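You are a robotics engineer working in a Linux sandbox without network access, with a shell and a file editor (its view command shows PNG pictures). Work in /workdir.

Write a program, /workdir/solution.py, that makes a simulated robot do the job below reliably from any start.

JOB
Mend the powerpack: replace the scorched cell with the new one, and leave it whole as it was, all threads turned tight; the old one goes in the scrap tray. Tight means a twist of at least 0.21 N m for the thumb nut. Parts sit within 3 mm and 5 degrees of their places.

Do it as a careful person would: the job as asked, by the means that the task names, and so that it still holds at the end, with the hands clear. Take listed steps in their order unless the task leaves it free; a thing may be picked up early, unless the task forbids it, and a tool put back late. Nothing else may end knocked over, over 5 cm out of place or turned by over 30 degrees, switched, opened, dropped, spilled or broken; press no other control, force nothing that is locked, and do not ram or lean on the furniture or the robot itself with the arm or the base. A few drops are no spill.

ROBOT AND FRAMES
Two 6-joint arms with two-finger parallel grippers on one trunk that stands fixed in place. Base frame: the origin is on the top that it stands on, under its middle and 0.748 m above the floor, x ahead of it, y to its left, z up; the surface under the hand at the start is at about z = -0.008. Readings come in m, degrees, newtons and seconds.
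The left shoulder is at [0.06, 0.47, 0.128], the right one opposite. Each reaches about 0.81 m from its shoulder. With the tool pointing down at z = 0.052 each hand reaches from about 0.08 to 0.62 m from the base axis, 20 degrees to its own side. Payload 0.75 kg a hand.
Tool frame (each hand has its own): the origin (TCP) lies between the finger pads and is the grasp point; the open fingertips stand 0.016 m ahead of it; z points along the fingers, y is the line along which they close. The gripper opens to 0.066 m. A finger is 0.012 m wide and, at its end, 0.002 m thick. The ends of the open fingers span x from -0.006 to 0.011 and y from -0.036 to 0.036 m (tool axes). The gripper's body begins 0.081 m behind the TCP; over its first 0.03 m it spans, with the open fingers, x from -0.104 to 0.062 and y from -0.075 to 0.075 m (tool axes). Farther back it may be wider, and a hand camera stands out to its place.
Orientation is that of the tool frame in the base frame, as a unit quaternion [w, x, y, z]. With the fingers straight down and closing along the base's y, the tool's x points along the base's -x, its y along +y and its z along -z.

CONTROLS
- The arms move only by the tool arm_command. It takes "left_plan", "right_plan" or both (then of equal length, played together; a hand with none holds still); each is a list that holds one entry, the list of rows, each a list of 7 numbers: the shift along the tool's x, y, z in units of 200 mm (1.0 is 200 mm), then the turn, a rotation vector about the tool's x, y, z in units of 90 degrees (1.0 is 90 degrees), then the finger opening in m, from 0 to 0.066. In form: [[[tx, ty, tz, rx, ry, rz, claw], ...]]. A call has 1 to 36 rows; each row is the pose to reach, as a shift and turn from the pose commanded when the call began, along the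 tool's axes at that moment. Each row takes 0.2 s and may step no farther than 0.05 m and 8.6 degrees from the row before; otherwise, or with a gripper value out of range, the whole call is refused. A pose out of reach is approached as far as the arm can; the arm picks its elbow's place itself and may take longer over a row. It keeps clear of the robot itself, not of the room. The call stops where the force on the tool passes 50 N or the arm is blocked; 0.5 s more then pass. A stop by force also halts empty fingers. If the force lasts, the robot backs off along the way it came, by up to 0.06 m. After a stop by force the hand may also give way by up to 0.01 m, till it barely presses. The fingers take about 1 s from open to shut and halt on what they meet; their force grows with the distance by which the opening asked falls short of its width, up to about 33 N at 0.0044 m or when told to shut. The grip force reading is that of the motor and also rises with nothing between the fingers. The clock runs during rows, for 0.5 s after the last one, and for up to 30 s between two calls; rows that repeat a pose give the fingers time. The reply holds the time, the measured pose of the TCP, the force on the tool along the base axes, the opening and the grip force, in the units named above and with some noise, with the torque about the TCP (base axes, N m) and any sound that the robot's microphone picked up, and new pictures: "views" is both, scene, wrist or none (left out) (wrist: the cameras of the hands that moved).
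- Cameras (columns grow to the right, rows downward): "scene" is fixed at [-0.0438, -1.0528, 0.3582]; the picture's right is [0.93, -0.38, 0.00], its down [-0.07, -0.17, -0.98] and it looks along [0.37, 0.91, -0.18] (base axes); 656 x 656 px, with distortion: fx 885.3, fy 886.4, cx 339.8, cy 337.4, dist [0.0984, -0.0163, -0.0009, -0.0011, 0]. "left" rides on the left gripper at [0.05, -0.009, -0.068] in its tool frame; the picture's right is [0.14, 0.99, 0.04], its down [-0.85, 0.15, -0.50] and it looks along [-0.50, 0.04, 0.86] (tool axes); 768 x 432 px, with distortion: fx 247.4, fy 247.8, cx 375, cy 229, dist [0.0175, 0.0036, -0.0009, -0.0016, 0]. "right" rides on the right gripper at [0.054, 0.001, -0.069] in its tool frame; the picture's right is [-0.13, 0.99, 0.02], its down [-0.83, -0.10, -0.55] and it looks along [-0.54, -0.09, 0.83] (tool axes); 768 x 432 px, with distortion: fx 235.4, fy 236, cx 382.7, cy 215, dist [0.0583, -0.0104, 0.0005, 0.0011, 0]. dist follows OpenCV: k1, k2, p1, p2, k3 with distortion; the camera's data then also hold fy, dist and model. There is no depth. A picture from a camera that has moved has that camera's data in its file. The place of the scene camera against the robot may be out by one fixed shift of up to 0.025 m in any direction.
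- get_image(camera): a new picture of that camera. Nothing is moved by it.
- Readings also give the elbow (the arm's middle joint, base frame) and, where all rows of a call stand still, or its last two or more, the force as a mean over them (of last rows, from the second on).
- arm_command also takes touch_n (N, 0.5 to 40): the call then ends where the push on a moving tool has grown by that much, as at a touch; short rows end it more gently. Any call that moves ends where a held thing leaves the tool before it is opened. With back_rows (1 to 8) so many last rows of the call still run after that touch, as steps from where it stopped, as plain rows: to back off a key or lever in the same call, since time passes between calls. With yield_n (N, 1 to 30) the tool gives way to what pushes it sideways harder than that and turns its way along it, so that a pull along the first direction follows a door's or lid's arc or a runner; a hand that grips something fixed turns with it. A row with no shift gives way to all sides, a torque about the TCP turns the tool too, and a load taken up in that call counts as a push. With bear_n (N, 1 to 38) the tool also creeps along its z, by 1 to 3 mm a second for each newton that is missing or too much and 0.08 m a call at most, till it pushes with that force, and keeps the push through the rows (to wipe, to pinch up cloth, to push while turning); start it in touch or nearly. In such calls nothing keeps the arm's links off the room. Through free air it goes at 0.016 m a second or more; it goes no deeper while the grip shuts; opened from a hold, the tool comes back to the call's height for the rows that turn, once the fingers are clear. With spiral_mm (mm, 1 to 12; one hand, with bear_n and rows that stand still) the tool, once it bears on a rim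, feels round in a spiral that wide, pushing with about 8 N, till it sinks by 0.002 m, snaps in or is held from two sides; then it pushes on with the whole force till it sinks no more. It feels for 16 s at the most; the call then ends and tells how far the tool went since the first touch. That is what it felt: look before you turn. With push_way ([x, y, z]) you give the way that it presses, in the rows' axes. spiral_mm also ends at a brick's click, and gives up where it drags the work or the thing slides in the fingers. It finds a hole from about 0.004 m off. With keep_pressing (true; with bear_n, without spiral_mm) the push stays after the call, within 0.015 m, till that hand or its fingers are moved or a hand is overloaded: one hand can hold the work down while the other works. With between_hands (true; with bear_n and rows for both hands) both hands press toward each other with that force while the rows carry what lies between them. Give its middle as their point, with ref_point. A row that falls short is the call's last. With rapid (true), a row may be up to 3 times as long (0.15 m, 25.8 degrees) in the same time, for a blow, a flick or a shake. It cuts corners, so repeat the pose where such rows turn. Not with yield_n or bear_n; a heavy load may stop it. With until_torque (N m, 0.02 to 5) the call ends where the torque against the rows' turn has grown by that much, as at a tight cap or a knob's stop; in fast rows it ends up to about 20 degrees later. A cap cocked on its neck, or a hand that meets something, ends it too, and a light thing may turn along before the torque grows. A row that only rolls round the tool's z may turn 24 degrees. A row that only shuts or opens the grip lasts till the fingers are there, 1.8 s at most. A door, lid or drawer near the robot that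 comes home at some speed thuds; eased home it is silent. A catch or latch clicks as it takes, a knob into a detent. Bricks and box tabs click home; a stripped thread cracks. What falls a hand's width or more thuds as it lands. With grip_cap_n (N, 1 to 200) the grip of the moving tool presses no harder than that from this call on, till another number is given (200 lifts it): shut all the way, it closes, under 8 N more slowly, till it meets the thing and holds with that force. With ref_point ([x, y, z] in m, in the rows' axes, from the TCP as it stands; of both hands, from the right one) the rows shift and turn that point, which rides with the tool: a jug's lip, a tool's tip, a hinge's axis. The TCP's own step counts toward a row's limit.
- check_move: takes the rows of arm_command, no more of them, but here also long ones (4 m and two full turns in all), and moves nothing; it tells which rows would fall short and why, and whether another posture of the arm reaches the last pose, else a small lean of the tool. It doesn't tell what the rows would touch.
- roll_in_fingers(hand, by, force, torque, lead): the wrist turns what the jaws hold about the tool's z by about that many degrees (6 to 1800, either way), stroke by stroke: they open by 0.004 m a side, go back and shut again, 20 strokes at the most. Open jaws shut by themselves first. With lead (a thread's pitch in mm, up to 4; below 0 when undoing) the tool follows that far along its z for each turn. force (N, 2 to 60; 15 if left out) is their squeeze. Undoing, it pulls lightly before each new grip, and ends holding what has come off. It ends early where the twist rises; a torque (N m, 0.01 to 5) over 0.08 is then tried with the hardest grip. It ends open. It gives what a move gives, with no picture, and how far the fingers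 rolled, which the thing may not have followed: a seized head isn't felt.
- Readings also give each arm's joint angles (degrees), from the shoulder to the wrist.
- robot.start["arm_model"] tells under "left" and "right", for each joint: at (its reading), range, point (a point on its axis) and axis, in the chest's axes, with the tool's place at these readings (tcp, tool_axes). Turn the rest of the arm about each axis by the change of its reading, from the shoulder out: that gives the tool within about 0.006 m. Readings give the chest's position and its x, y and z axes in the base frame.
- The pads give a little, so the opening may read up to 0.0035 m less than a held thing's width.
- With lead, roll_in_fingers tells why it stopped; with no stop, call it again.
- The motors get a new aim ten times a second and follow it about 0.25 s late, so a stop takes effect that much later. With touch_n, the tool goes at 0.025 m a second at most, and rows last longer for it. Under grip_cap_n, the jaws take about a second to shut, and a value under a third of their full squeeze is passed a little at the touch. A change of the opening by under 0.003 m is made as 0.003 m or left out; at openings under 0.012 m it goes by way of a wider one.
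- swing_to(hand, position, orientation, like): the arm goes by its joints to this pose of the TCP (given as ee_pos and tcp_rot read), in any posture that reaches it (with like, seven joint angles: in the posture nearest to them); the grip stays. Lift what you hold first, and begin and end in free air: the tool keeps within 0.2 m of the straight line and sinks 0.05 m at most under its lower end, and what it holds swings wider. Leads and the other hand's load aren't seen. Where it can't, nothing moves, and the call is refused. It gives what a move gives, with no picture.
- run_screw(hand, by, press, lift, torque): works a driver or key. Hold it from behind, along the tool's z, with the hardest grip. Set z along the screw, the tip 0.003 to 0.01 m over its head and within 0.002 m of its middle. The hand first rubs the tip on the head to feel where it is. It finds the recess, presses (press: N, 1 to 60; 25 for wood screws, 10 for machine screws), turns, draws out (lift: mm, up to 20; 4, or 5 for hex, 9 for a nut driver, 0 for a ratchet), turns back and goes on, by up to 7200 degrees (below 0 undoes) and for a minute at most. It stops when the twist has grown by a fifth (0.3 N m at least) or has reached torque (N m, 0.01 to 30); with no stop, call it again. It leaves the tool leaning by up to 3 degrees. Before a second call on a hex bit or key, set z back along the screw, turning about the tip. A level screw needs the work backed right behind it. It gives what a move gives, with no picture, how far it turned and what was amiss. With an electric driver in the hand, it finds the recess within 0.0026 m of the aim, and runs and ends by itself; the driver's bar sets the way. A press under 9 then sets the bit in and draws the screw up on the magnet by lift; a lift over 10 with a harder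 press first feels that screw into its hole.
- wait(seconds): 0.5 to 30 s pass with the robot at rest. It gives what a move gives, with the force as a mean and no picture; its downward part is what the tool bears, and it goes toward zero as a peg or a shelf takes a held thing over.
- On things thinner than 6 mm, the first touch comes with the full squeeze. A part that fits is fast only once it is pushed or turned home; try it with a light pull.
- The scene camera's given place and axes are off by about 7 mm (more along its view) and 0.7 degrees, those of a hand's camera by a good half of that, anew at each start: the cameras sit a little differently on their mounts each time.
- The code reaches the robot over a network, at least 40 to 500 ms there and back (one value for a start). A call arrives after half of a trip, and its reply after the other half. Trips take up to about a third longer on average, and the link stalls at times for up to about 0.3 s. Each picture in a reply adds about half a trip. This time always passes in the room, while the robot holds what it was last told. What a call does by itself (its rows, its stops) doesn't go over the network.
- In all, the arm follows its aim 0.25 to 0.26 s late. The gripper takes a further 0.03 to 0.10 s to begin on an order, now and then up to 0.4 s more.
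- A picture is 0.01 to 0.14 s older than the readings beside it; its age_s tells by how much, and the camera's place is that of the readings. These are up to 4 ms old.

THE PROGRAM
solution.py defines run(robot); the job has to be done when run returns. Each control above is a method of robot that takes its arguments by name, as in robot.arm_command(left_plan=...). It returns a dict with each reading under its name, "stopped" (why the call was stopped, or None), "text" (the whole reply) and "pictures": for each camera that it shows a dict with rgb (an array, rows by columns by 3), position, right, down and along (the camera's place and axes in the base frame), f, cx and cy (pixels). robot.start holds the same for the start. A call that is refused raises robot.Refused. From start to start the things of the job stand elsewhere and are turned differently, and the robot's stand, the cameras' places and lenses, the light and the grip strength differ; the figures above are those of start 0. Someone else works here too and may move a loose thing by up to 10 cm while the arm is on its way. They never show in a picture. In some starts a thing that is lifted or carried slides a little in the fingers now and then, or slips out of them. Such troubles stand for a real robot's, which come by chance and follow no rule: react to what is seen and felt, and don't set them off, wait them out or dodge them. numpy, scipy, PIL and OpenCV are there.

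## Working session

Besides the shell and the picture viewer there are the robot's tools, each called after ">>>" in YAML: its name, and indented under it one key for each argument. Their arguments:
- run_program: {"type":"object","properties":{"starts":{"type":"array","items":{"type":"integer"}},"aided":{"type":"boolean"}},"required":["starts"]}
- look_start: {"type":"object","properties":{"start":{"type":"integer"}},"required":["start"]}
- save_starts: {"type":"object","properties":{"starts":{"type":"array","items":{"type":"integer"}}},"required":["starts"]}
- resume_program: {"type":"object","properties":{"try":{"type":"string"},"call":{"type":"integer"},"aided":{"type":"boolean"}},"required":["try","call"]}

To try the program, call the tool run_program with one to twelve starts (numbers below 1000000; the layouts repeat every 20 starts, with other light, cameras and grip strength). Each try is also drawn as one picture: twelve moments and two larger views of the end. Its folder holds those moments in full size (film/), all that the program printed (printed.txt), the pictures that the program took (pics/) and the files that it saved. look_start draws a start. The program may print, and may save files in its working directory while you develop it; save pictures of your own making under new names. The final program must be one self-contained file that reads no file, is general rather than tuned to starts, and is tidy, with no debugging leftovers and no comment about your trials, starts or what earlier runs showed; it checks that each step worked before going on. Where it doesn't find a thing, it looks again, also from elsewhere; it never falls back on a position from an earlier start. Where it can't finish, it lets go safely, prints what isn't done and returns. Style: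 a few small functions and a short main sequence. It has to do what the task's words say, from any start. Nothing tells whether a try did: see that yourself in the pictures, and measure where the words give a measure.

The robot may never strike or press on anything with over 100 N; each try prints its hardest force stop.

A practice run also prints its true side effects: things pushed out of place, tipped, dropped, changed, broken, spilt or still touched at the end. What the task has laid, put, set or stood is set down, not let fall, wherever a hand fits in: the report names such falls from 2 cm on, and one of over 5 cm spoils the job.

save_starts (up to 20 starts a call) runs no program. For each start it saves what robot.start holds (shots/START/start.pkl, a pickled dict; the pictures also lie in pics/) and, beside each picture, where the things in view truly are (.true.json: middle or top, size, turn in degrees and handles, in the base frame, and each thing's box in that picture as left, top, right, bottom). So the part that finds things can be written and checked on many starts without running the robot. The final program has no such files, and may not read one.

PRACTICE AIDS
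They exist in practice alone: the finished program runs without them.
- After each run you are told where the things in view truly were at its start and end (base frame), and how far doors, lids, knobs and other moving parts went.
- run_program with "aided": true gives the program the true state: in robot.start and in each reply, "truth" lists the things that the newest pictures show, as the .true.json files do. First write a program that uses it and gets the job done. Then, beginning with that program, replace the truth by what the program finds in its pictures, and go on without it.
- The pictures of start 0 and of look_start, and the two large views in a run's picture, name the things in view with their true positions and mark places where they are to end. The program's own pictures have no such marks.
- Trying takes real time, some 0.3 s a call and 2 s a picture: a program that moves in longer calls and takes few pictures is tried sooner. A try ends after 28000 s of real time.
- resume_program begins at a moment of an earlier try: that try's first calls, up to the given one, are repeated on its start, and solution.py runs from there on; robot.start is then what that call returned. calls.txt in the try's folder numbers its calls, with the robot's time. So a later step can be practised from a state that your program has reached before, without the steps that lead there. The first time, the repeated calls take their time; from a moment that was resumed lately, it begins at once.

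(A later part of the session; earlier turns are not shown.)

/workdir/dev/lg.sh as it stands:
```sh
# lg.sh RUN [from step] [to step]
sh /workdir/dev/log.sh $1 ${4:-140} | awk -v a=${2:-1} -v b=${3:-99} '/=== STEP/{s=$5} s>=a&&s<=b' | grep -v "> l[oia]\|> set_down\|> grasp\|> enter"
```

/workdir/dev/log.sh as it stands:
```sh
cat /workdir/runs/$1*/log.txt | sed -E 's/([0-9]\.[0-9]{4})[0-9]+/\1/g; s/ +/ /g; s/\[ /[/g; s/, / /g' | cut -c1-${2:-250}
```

```bash
cd /workdir; sh dev/lg.sh 035 0 99 130 | grep -v "set_claw" | head -135
```

```text
[427 p104] === STEP 11 put_on bar t0 cpu0
[429 p105] match pack 0.55 c0.69 d [-0.3 -0.4 0.8 -0.2 0.2 -0. ] err[-12.1 -4.6 0.5] tilt0
[431 p106] match bar 0.95 c1.00 d [-0.1 0.3 1.8 0. 0.3 -0. ] err[-13.8 -3.5 1.5] tilt0
[433 p107] match bar 0.92 c1.00 d [-0.7 -0.3 -0.1 -0. 0. -0.1] err[-14.1 -2.8 1.4] tilt0
[436 p107] settle [0.2 0.1 0. -0.2 -0.1 0.1]
[438 p107] dip [-0.2 1.2 -0.1 -0.1 -0.1 0.2] lag-0.07
[439 p107] TROUBLE in grasp the fingers missed the bar
[442 p108] match pack 0.52 c0.54 d [0.2 -0.4 0.7 -0.2 0.1 0. ] err[-12.1 -5.1 0.4] tilt0
[444 p109] match bar 0.93 c1.00 d [-13.5 -70.7 1.5 -0.2 0.1 5.1] err[-13.8 -4.4 1.2] tilt0
[446 p110] match bar 0.94 c1.00 d [-1.7 0.4 2.4 0. 0.2 0.1] err[-13.5 -2.7 2.1] tilt0
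[448 p111] match bar 0.94 c1.00 d [0. -0.5 -0.3 -0.1 0.1 -0. ] err[-14. -2.7 1.8] tilt0
[451 p111] settle [0. 0.2 0. -0.3 -0.1 -0. ]
[453 p111] dip [0.1 -1. -1.2 -0.5 -0.1 0.1] lag-0.14
[456 p112] match bar 0.86 c1.00 d [0.3 0.2 -0.5 -0.2 -0.2 0. ] err[-13.6 -3. 11.4] tilt6
[456 p112] spot [160. 5. -10.3 0. 0. -60. ]
[458 p113] match bar 0.87 c0.96 d [0. 0. -0.3 0.2 -0. 0. ] err[-14.3 -4.4 9.1] tilt5
[460 p113] dip [0.2 -0.4 0.6 -0.3 -0. 0.2] lag0.92
[463 p114] match bar 0.94 c1.00 d [-0.3 0.3 1.6 0. 0.4 -0. ] err[-14.5 -4. 1.3] tilt0
[465 p115] match bar 0.89 c1.00 d [-0.7 0.1 -0. 0. 0.2 0.1] err[-14.8 -3.3 1.3] tilt0
[467 p115] settle [0.3 0.1 0. -0.4 -0.4 -0.1]
[469 p115] dip [-0.5 0.6 -1.9 -0.2 -0.1 -0.1] lag-0.23
[472 p116] match bar 0.86 c1.00 d [2.1 0.2 -1.1 0.4 -0.1 -0. ] err[-13.5 -5.4 9. ] tilt5
[474 p117] match bar 0.87 c1.00 d [0.3 -0. -0.1 -0.3 0.1 -0.1] err[-12.1 -7.1 -0.3] tilt0
 [-0.1 0. 0. ]] t1318
[478 p117] settle [0.1 0.3 -0. -0.3 -0.1 -0.2]
[479 p117] dip [0.3 0.3 -0.9 -0.2 -0. -0.3] lag0.90
[480 p117] wiggle [281.5 131.4 133.2 -103.9]
[481 p118] match bar 0.89 c1.00 d [-0.4 0. 0.1 -0. 0.7 -0. ] err[-12.6 -6.5 2.2] tilt1
[482 p118] slide [-1. -0.5 0.5 -0.3 0.1 0.1] lag0.03
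[483 p118] dip [-1.3 -0.7 -1. 0.6 0.6 0. ] lag0.94
[484 p118] === STEP 12 put_on pad t1346 cpu9
[486 p119] match pack 0.92 c1.00 d [-1.1 -0.8 1.3 0.3 0.2 0. ] err[-12.2 -4.2 1. ] tilt0
[488 p120] match pad 0.94 c1.00 d [-1.3 -0.3 2.8 -0. 0. 0.1] err[-14.1 -3.5 2.5] tilt0
[490 p121] match pad 0.93 c1.00 d [0.1 0.3 -0.4 -0. -0. -0. ] err[-14. -3.2 2.1] tilt0
[493 p121] settle [-0.3 0.2 0. -0.2 -0. 0.2]
[495 p121] dip [-0.5 -0.4 -0.2 -0.4 -0.1 0. ] lag0.06
[498 p122] match pad 0.83 c1.00 d [1.4 -0.7 -0.8 -0.1 -0.1 0. ] err[-11.3 -3.7 4.4] tilt7
[500 p123] match pad 0.84 c1.00 d [-0.5 -0. -0.5 -0.4 -0.1 0. ] err[-11.6 -4.5 -0.4] tilt0
 [-0.1 0. 0. ]] t1385
[507 p123] settle [0.1 -1. 0. -0.9 -0.2 0. ]
[508 p123] dip [0.1 -1. -7.6 0. 0.3 0.1] lag-0.04
[509 p124] match pad 0.88 c1.00 d [-0.4 -0. 0.1 -0.1 1.5 -0.1] err[-11.7 -5.2 3.4] tilt2
[510 p124] slide [0.3 0.6 1.4 -0.2 -0.1 0. ] lag0.18
[511 p124] dip [0.4 0.4 -1.7 0.8 0.6 -0.1] lag0.81
[512 p124] === STEP 13 put_on board t1413 cpu11
[514 p125] match pack 0.93 c1.00 d [-1.1 0.7 1.9 0.2 0. 0. ] err[-12. -3.6 1.6] tilt0
[516 p126] match board 0.70 c0.67 d [0.7 -1. -0.1 0. -0.2 0.1] err[-10.5 -3.4 -0.4] tilt0
[518 p127] match board 0.69 c0.70 d [-0.6 0.1 0.7 -0. -0. 0.1] err[-11.1 -3.3 0.3] tilt0
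[525 p127] settle [0.6 -0.2 0. -0.4 -0.4 -0.5]
[527 p127] dip [0.8 -2.6 3.2 -1.3 -0.6 -0.3] lag1.04
[530 p128] match board 0.71 c0.43 d [-0.6 -2.7 0. -0.3 -0.4 -0. ] err[-11. -4.4 6.9] tilt9
[532 p129] match board 0.74 c0.50 d [-0. -0.1 -0. 0.1 -0.1 0.1] err[-11.1 -5.6 -0.4] tilt0
 [-0.1 0. 0. ]] t1464
[539 p129] settle [-0.3 0.3 -0. -0.2 0. -0.2]
[540 p129] dip [-0.1 0.1 -2.5 0. 0.2 -0.2] lag0.68
[541 p129] wiggle [279.6 129.5 135.7 -104.3]
[542 p130] match board 0.74 c0.50 d [0.2 -0. 0.3 -0.4 0.6 0.1] err[-11.9 -4.8 2.3] tilt2
[543 p130] slide [-1. -1.2 -0.4 -0.2 -0. -0.3] lag-0.12
[544 p130] dip [-1. -1.4 -2.8 0.5 0.6 -0.2] lag0.85
[545 p130] === STEP 14 put_on hood t1500 cpu14
[547 p131] match pack 0.70 c0.58 d [1.1 -0.5 0.1 0.1 -0. -0.5] err[-12.3 -4.6 -0.2] tilt0
[549 p132] match hood 0.90 c1.00 d [-2. 0.3 0.8 -0. 0.5 -0. ] err[-9.7 -5.1 0.5] tilt0
[551 p133] match hood 0.86 c1.00 d [-0.9 0.1 -0.5 0. 0.6 -0. ] err[-9.8 -5. -0. ] tilt0
[555 p133] settle [-0.4 0.2 0. -0.3 0.6 0. ]
[557 p133] dip [-1.1 -0.2 0.1 -0.3 0.5 -0. ] lag0.06
[560 p134] match hood 0.91 c1.00 d [0. -0.1 -0.2 0. 0.5 0.1] err[-2.3 -6.8 14.4] tilt7
[562 p135] match hood 0.86 c1.00 d [-0.4 -0.7 -0. -0.5 -0.4 -0.1] err[-12.4 -5.1 1. ] tilt1
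[563 p135] settle [0.2 0.1 -0. -0.1 0.5 -0.2]
[564 p135] slide [-0.7 0.9 -0.2 0.2 0.3 0.1] lag-0.15
 [-0.1 0. 0.1]] t1548
[569 p135] settle [-0.4 0. 0. -0.2 -0.3 0.1]
[570 p135] dip [-0. 0.3 -7.2 0.6 0.1 -0. ] lag0.02
[571 p136] match hood 0.87 c0.48 d [-0.2 0.6 -0. 0.3 -0. 0.1] err[-12.1 -4. 1.5] tilt1
[572 p136] slide [0. 0.3 0.4 0.1 -0.1 0.1] lag-0.07
[573 p136] dip [-0.2 0. 0.1 0.5 0.4 0.1] lag1.23
[574 p136] === STEP 15 put_on handle t1570 cpu16
[576 p137] match pack 0.89 c1.00 d [0.3 0. 0.1 -0.1 -0. 0.1] err[-12.6 -4.7 -0.2] tilt0
[578 p138] match handle 0.71 c0.89 d [1.4 0.7 -0.7 -0.1 -0.1 -0.1] err[-7.8 -5.5 -1. ] tilt0
[580 p139] match handle 0.78 c0.83 d [0.4 0.2 0.3 0.1 0.1 -0.1] err[-7.4 -5.2 -0.8] tilt0
[585 p139] settle [-0.1 -0.1 0. -0.6 0.1 0.1]
[588 p139] dip [-0.7 0.7 -1.3 -0.3 0.3 0. ] lag-0.18
[591 p140] match handle 0.65 c0.87 d [3.3 2.1 -0.2 -0.6 0.7 -0. ] err[-1.6 -5.9 14.3] tilt8
[593 p141] match handle 0.65 c0.87 d [0.9 -0. -0.2 -0.1 0.1 -0. ] err[-12.5 -10.7 -0.2] tilt0
 [-0.1 0. 0. ]] t1616
[595 p141] settle [0.1 0.6 -0. -0. 0. -0.1]
[596 p141] dip [0.3 0.7 -1. 0.1 0. -0.2] lag0.92
[597 p141] wiggle [282.1 135.2 153.4 -105. ]
[598 p142] match handle 0.63 c0.87 d [0.4 -0.4 1.3 -0.6 0.4 0.4] err[-12.8 -11.4 -1.7] tilt1
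[600 p142] settle [0.4 -0.2 -0. -0.1 -0.2 0.1]
[601 p142] dip [-0. 0.1 -1.3 0.1 0. -0. ] lag0.83
[602 p142] wiggle [281.4 135.7 152.7 -105.4]
[603 p143] match handle 0.63 c0.90 d [-3. 0.3 1. 0.5 -0.1 -0.4] err[-12.5 -8.3 -1.4] tilt0
[605 p143] settle [-0.2 -0.4 -0. -0.6 0.3 0. ]
[606 p143] dip [-0.6 0.3 -1.2 0. 0.7 -0.2] lag0.60
[607 p143] wiggle [280.3 133.5 152.2 -105. ]
[608 p144] match handle 0.64 c0.87 d [-0.3 0.1 0.4 0.1 0.4 -0.2] err[-12.8 -7.4 -1.5] tilt0
[610 p144] settle [-0.2 0.3 -0. -0.3 -0.4 -0.1]
[611 p144] dip [-0.2 0.7 -1.1 0.1 -0.2 -0.1] lag0.78
[612 p144] wiggle [278.7 131. 146.2 -104.2]
[613 p145] match handle 0.63 c0.87 d [2.5 0. 0.4 0. 0.1 -0.1] err[-12.9 -10.3 -1. ] tilt0
[614 p145] slide [-1.3 -4.1 0.9 -0.9 0.2 -0. ] lag-1.25
[615 p145] dip [-1.6 -4.6 -1.3 0.1 0.7 -0.3] lag1.08
[616 p145] === STEP 16 put_on nut t1686 cpu19
[618 p146] match pack 0.82 c0.86 d [-0.6 -0.4 -0.1 -0.1 0. 0. ] err[-12.6 -4. -0.3] tilt0
[620 p147] match nut 0.79 c1.00 d [-1.3 0.1 1.2 -0.1 -0.1 -1.7] err[-7.1 -3.8 0.9] tilt0
[622 p148] match nut 0.85 c1.00 d [0.3 -0.1 0.6 0. -0.4 1. ] err[-6.9 -4.1 1.5] tilt0
[629 p148] settle [-0.7 0.5 0. -0.2 -0.1 0.2]
[631 p148] dip [-0.8 0.5 0.1 -0.2 -0.2 -0.1] lag0.05
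[634 p149] match nut 0.56 c1.00 d [1.1 -1. -1.3 -0.1 -1.4 -0.4] err[-5.5 -4.6 3.4] tilt9
[637 p150] match nut 0.69 c1.00 d [-0.2 -0. 0.1 0. 0.2 0.4] err[-10.3 -4.9 0.1] tilt2
[637 p150] match pack 0.71 c0.40 d [0.1 -0. -0. -0.4 0.4 0.1] err[-12.5 -4.2 -0.3] tilt0
[640 p150] settle [-0.3 0.1 -0. -0.4 -0.1 0.1]
[641 p150] dip [0.1 0.1 -4.4 0.2 0.4 0. ] lag0.33
[642 p151] match nut 0.77 c1.00 d [0.3 0. 0.1 0. -1.5 -0.3] err[-10.3 -4.1 1.1] tilt1
[643 p151] stroke [304.9 221.4 139.6 161.9] gap 0.0269 lag[0.3 -0.5 -0.7 0.5 0.2 -0.3]
[645 p151] stroke [304. 221.9 139.1 162.1] gap 0.0273 lag[0.3 -0.9 -0.7 0.3 -0.1 -0.4]
[647 p151] stroke [304.6 223.2 139.1 161.9] gap 0.0269 lag[0.4 -0.5 -0.7 0.6 -0.3 -0.2]
[649 p151] arm_command STOP stopped in row 13 (left hand): the held thing left the tool; the commanded pose is now the measured on
[650 p151] TROUBLE in stroke stopped in row 13 (left hand): the held thing left the tool; the commanded pose is now the measured o
[660 p151] twist_home False [0.03 0.02 0.01] [301.3 220. 139.8 -86.8] gap 0.0 lag[-0. -0.9 -0.5 0. 0.1 -0.3]
[662 p151] stroke [300.6 220.2 135.4 162.3] gap 0.0 lag[-0.1 -0.2 -0.5 0.1 -0.1 -0.8]
[664 p151] stroke [300.3 219.3 136.4 162.1] gap 0.0 lag[-0.1 -0.9 -0.5 -0.1 0. -0.6]
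[666 p151] stroke [300.4 219.9 134.6 161.8] gap 0.0 lag[-0. -0.3 -0.5 -0.2 -0.1 -0.2]
[668 p151] stroke [300.2 219.9 134.5 161.7] gap 0.0 lag[-0. -0.2 -0.5 -0.2 -0.2 -0.1]
[670 p151] stroke [299.9 219.3 132.7 162. ] gap 0.0 lag[-0.2 -0.2 -0.4 -0.1 -0.2 -0.5]
[672 p151] stroke [300.3 219.7 133.2 162. ] gap 0.0 lag[-0.1 -0.3 -0.4 -0. -0.2 -0.4]
[674 p151] stroke [300.2 219.6 129.8 162.2] gap 0.0 lag[-0.2 -0.1 -0.4 -0. -0.2 -0.8]
[676 p151] stroke [299.8 219.1 132.7 161.9] gap 0.0 lag[-0.2 -0.9 -0.4 -0.1 -0.2 -0.4]
[678 p151] stroke [300.7 219.1 131.9 162.2] gap 0.0 lag[-0. -0.2 -0.4 -0.2 -0. -0.5]
[680 p151] stroke [300.5 220.1 132.6 161.7] gap 0.0 lag[-0.1 -0.2 -0.4 0.1 -0.3 -0.3]
[685 p152] match pack 0.55 c0.51 d [-8.3 0.4 -1. -0.4 -0.3 -14.4] err[-13.4 -6.4 -1.3] tilt0
[688 p153] match nut 0.82 c1.00 d [0.5 -0.7 4.9 -0.1 -0.3 4.4] err[-10.7 -5.9 1.4] tilt0
[690 p153] settle [-0.2 0.1 -0. -0.2 0. 0.1]
[692 p153] dip [-0.5 0.5 -1.6 -0.1 0.2 0.2] lag-0.12
[694 p153] stroke [327.7 222.5 133.2 164.4] gap 0.0269 lag[0. -0.5 -0.5 0. 0.1 -0.2]
```

```bash
cd /workdir; ls; wc -l src/*.py; cat src/10_geometry.py src/20_shapes.py
```

```text
dev
pics
runs
shots
solution.py
src
start0
   96 src/10_geometry.py
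  170 src/20_shapes.py
  176 src/30_vision.py
  230 src/40_arm.py
   66 src/45_calib.py
  160 src/50_bench.py
   96 src/55_survey.py
  244 src/60_skills.py
  121 src/70_job.py
 1359 total
"""Mend the powerpack: strip it down, swap the scorched cell and build it up again.

Things are found by fitting edge models to the hand cameras' pictures. Each arm
is first calibrated on the pack, as its readings are some degrees off.
Poses are 4x4 matrices in metres; shapes are given in millimetres.
"""
from copy import copy
from functools import cached_property
from itertools import product

import cv2
import numpy as np
from numpy.linalg import inv, norm
from scipy.ndimage import distance_transform_edt, map_coordinates
from scipy.optimize import least_squares
from scipy.spatial import ConvexHull
from scipy.spatial.transform import Rotation

MM = 0.001
DEG = np.pi / 180
OPEN = 0.066
CHANCE = np.random.default_rng(0)


class Trouble(Exception):
    """A step did not work out."""


class Stopped(Trouble):
    """A motion was cut short."""


# ---------------------------------------------------------------- geometry

def pose(place=(0, 0, 0), turn=(0, 0, 0)):
    T = np.eye(4)
    T[:3, :3] = cv2.Rodrigues(np.array(turn, float))[0]
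    T[:3, 3] = place
    return T


def flat(x=0.0, y=0.0, z=0.0, yaw=0.0):
    return pose((x, y, z), (0, 0, yaw))


def down(place, yaw=0.0, lean=0.0):
    """A hand that points down, its camera facing along yaw, leaning that way."""
    return flat(*place, yaw) @ pose(turn=(0, np.pi - lean, 0))


def twist(T):
    return np.r_[T[:3, 3], Rotation.from_matrix(T[:3, :3]).as_rotvec()]


def carry(T, points):
    return np.asarray(points) @ T[:3, :3].T + T[:3, 3]


def lattice(*axes):
    return np.stack(np.meshgrid(*axes, indexing="ij"), -1).reshape(-1, len(axes))


def unit(v):
    return v / np.maximum(norm(v, axis=-1, keepdims=True), 1e-12)


def wrap(angle, period=2 * np.pi):
    return (angle + period / 2) % period - period / 2


def yaw_of(T):
    return np.arctan2(T[1, 0], T[0, 0])


def tilt_of(T):
    return np.arccos(np.clip(T[2, 2], -1, 1))


def level(T, z=None):
    return flat(T[0, 3], T[1, 3], T[2, 3] if z is None else z, yaw_of(T))


def apart(A, B):
    return norm(A[:2, 3] - B[:2, 3])


def gap_between(A, B):
    """The shift and turn from A to B in base axes."""
    return np.r_[B[:3, 3] - A[:3, 3], Rotation.from_matrix(B[:3, :3] @ A[:3, :3].T).as_rotvec()]


def between(A, B, share):
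    step = twist(inv(A) @ B) * share
    return A @ pose(step[:3], step[3:])


# ---------------------------------------------------------------- shapes

def ring(radius, x=0.0, y=0.0, corners=24):
    a = (np.arange(corners) + 0.5) * 2 * np.pi / corners
    return np.c_[x + radius * np.cos(a), y + radius * np.sin(a)]


def rect(length, width, x=0.0, y=0.0):
    return np.array([(1, 1), (-1, 1), (-1, -1), (1, -1)]) * (length / 2, width / 2) + (x, y)


def prism(outline, foot, top, creases=False):
    """A convex solid: its planes, and its edges (ends, both faces' normals, crease flag)."""
    n = len(outline)
    low, high = (np.c_[outline, np.full(n, z)] * MM for z in (foot, top))
    up = np.tile((0, 0, 1.0), (n, 1))
    side = unit(np.cross(np.roll(low, -1, 0) - low, up))
    planes = np.r_[np.c_[side, (side * low).sum(1)], [(0, 0, 1, top * MM), (0, 0, -1, -foot * MM)]]
    flag = np.full(n, creases)
    return planes, np.r_[np.c_[high, np.roll(high, -1, 0), up, side, flag],
                         np.c_[low, np.roll(low, -1, 0), -up, side, flag],
                         np.c_[low, high, side, np.roll(side, 1, 0), flag & (n <= 8)]]


def mark(outline, z, facing=1.0):
    """An outline on a face, such as the rim of a hole."""
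    points = np.c_[outline, np.full(len(outline), z)] * MM
    normal = np.tile((0, 0, facing), (len(outline), 1))
    return None, np.c_[points, np.roll(points, -1, 0), normal, normal, np.ones(len(outline))]


def hull(points):
    planes = np.unique(ConvexHull(np.array(points) * MM).equations.round(7), axis=0)
    return planes * (1, 1, 1, -1), np.zeros((0, 13))


def fingers(gap):
    """The fingers' bulk, with the outline of their tips as the hand's camera sees it."""
    bulk = ([(11, -1, 15.5), (-1, -1, 15.5), (11.5, 2.5, 15.5), (-1, 2.5, 15.5), (20, 20, -25),
             (20, 2.5, -25), (-32, 7, -75), (-32, 45, -75), (20, 45, -75), (20, 7, -75)],
            [(20, 6, -22), (20, 22, -22), (27, 42, -36), (27, 8, -36), (30, 48, -75), (30, 7, -75),
             (-8, 48, -75), (-8, 10, -22)])
    lines = (((8.9, 0, 14.3), (-1.1, 0, 14.3)), ((-1.1, 0, 14.3), (-14.6, 3.6, -25)),
             ((8.9, 1.1, 14.3), (13.5, 10.7, -8)))
    both = [lambda p, side=side: (np.array(p) + (0, gap / 2 / MM, 0)) * (1, side, 1) for side in (1, -1)]
    edges = [np.r_[put(line).ravel() * MM, 1, 0, 0, 1, 0, 0, 1] for put in both for line in lines]
    return [hull(put(points)) for put in both for points in bulk], [(None, np.array(edges))]


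def holes(z):
    return [mark(ring(3.6, x), z) for x in STUDS]


def moved(pieces, x=0.0, z=0.0):
    shift = np.array([x, 0, z]) * MM
    return [(None if planes is None else np.c_[planes[:, :3], planes[:, 3] + planes[:, :3] @ shift],
             edges + np.r_[shift, shift, np.zeros(7)]) for planes, edges in pieces]


ENDS = (1, -1)
STUDS = (88.0, -88.0)
STUD_TOP = 129.5
SEATS = (np.arange(6) - 2.5) * 25
SHAPES = {
    "base": [prism(rect(219.5, 71.6), 0, 9.8)] + [prism(ring(2.75, x), 10, 128.5) for x in STUDS]
            + [prism(ring(11.8, x), 10, 27.5) for x in SEATS],
    "bar": [prism(rect(196, 36), 0, 8, True), mark(rect(140.5, 8.4), 8)] + holes(8),
    "pad": [prism(rect(196, 36), 0, 10, True)] + holes(10),
    "board": [prism(rect(195.7, 39.9), 0, 3)] + [prism(ring(7, x), 3, 13, True) for x in STUDS] + holes(13)
             + [prism(rect(15.8, 29.8, 55 * e), 3, 12.2, True) for e in ENDS]
             + [prism(rect(13.8, 21.8, 20 * e), 3, 10.2) for e in ENDS],
    "hood": [prism(rect(211.8, 55.8), 0, 99, True)] + holes(99),
    "handle": [prism(rect(85, 23.5), 24.4, 33.4)] + [prism(rect(11.2, 23.3, 48.1 * e), 0, 33.7) for e in ENDS]
              + [prism(rect(50.1, 23.9, 78.8 * e), 0, 7.6) for e in ENDS] + holes(8),
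    "nut": [prism(ring(14.5, corners=8), 2, 17, True), mark(ring(3.15), 17)],
    "cell": [prism(ring(9), 0.5, 63), mark(ring(7.25), 64.2), mark(ring(3.65), 64.8)],
    "tray": [prism(rect(135, 96), 0, 29)],
    "mast": [prism(ring(48), -10, 50), prism(ring(30), 50, 120)]
            + [prism(rect(100, 70, 65 - 0.8 * z), z, z + 50) for z in range(120, 450, 50)],
    "arm's foot": [prism(rect(320, 215, -50), -10, 15), prism(ring(75), 15, 80), prism(ring(50), 80, 300)],
}
SHAPES["old cell"] = SHAPES["cell"]
ON_PACK = dict(SHAPES, nut=[prism(ring(14.1), 2, 17), mark(ring(3.15), 17)])


class Body:
    """A rigid thing: convex solids and edges, a pose, a size factor and its home (x, z) on the pack."""

    support = 0.35  # the share of its edges that a picture has to show

    def __init__(self, kind, T=np.eye(4), size=1.0, pieces=None, home=None):
        self.kind, self.T, self.size, self.home = kind, T, size, home
        self.shape(pieces or SHAPES[kind])

    def shape(self, pieces):
        self.pieces = pieces
        self.solids = [planes for planes, _ in pieces if planes is not None]
        self.edges = np.vstack([edges for _, edges in pieces])

    def filling(self, counts=(7, 2, 3), margin=-6 * MM):
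        """A lattice that fills its bounding box, in its own frame."""
        corners = self.edges[:, :3]
        return lattice(*map(np.linspace, corners.min(0) - margin, corners.max(0) + margin, counts))

    def patches(self):
        """Kinds of colour, each with the points that show it."""
        return [(self.kind, self.filling())]

    def local(self, points):
        return carry(inv(self.T), points) / self.size

    def world(self, points):
        return carry(self.T, np.asarray(points) * self.size)

    def distance(self, points):
        """How near the points come to the boxes round its pieces."""
        points = self.local(points).reshape(-1, 3)
        return self.size * min(norm(points - points.clip(edges[:, :3].min(0), edges[:, :3].max(0)), axis=1).min()
                               for planes, edges in self.pieces if planes is not None)

    def hides(self, eye, points):
        """Which of the points lie behind this body as seen from the eye."""
        eye = self.local(eye)
        rays = self.local(points) - eye
        hidden = np.zeros(len(points), bool)
        for planes in self.solids:
            slope = rays @ planes[:, :3].T + 1e-15
            meets = (planes[:, 3] - 0.3 * MM - planes[:, :3] @ eye) / slope
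            hidden |= np.where(slope < 0, meets, 0).max(1) < np.where(slope > 0, meets, 1).min(1)
        return hidden

    def outline(self, eye, spacing):
        """Points and directions, in its own frame, along the edges that face the eye."""
        eye, edges = self.local(eye), self.edges
        sight = eye - edges[:, :3]
        one, two = (sight * edges[:, 6:9]).sum(1) > 0, (sight * edges[:, 9:12]).sum(1) > 0
        edges = edges[np.where(edges[:, 12] > 0, one | two, one ^ two)]
        lengths = norm(unit(edges[:, :3] - eye) - unit(edges[:, 3:6] - eye), axis=1)
        starts = np.r_[0, np.cumsum(lengths)]
        along = np.arange(spacing / 2, starts[-1], spacing)
        k = np.searchsorted(starts, along) - 1
        spans = edges[k, 3:6] - edges[k, :3]
        return edges[k, :3] + spans * ((along - starts[k]) / lengths[k])[:, None], unit(spans)


class Pack(Body):
    """The base together with the parts that sit on it at present."""

    def __init__(self):
        super().__init__("pack", pieces=SHAPES["base"])
        self.cells = [Body("cell", home=(x, 10)) for x in SEATS]
        self.layers = [Body(kind, home=(0, z))
                       for kind, z in (("bar", 75), ("pad", 83), ("board", 93), ("hood", 10), ("handle", 109))]
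        self.nuts = [Body("nut", home=(x, 117)) for x in STUDS]
        self.stack(self.cells + self.layers + self.nuts)

    def stack(self, parts):
        self.parts, self.support = parts, 0.52 if self.layers[0] in parts else 0.42
        self.shape(SHAPES["base"] + [piece for part in parts for piece in moved(ON_PACK[part.kind], *part.home)])

    def patches(self):
        covers = [k for k, part in enumerate(self.parts) if part in self.layers[:4]]
        return [(part.kind, part.filling() + np.insert(part.home, 1, 0) * MM) for part in self.parts[covers[-1]:]] \
            if covers else [("base", Body("base", pieces=SHAPES["base"][:1]).filling())]

    def seat(self, part):
        x, z = np.array(part.home) * MM * self.size
        return self.T @ flat(x, 0, z)
```

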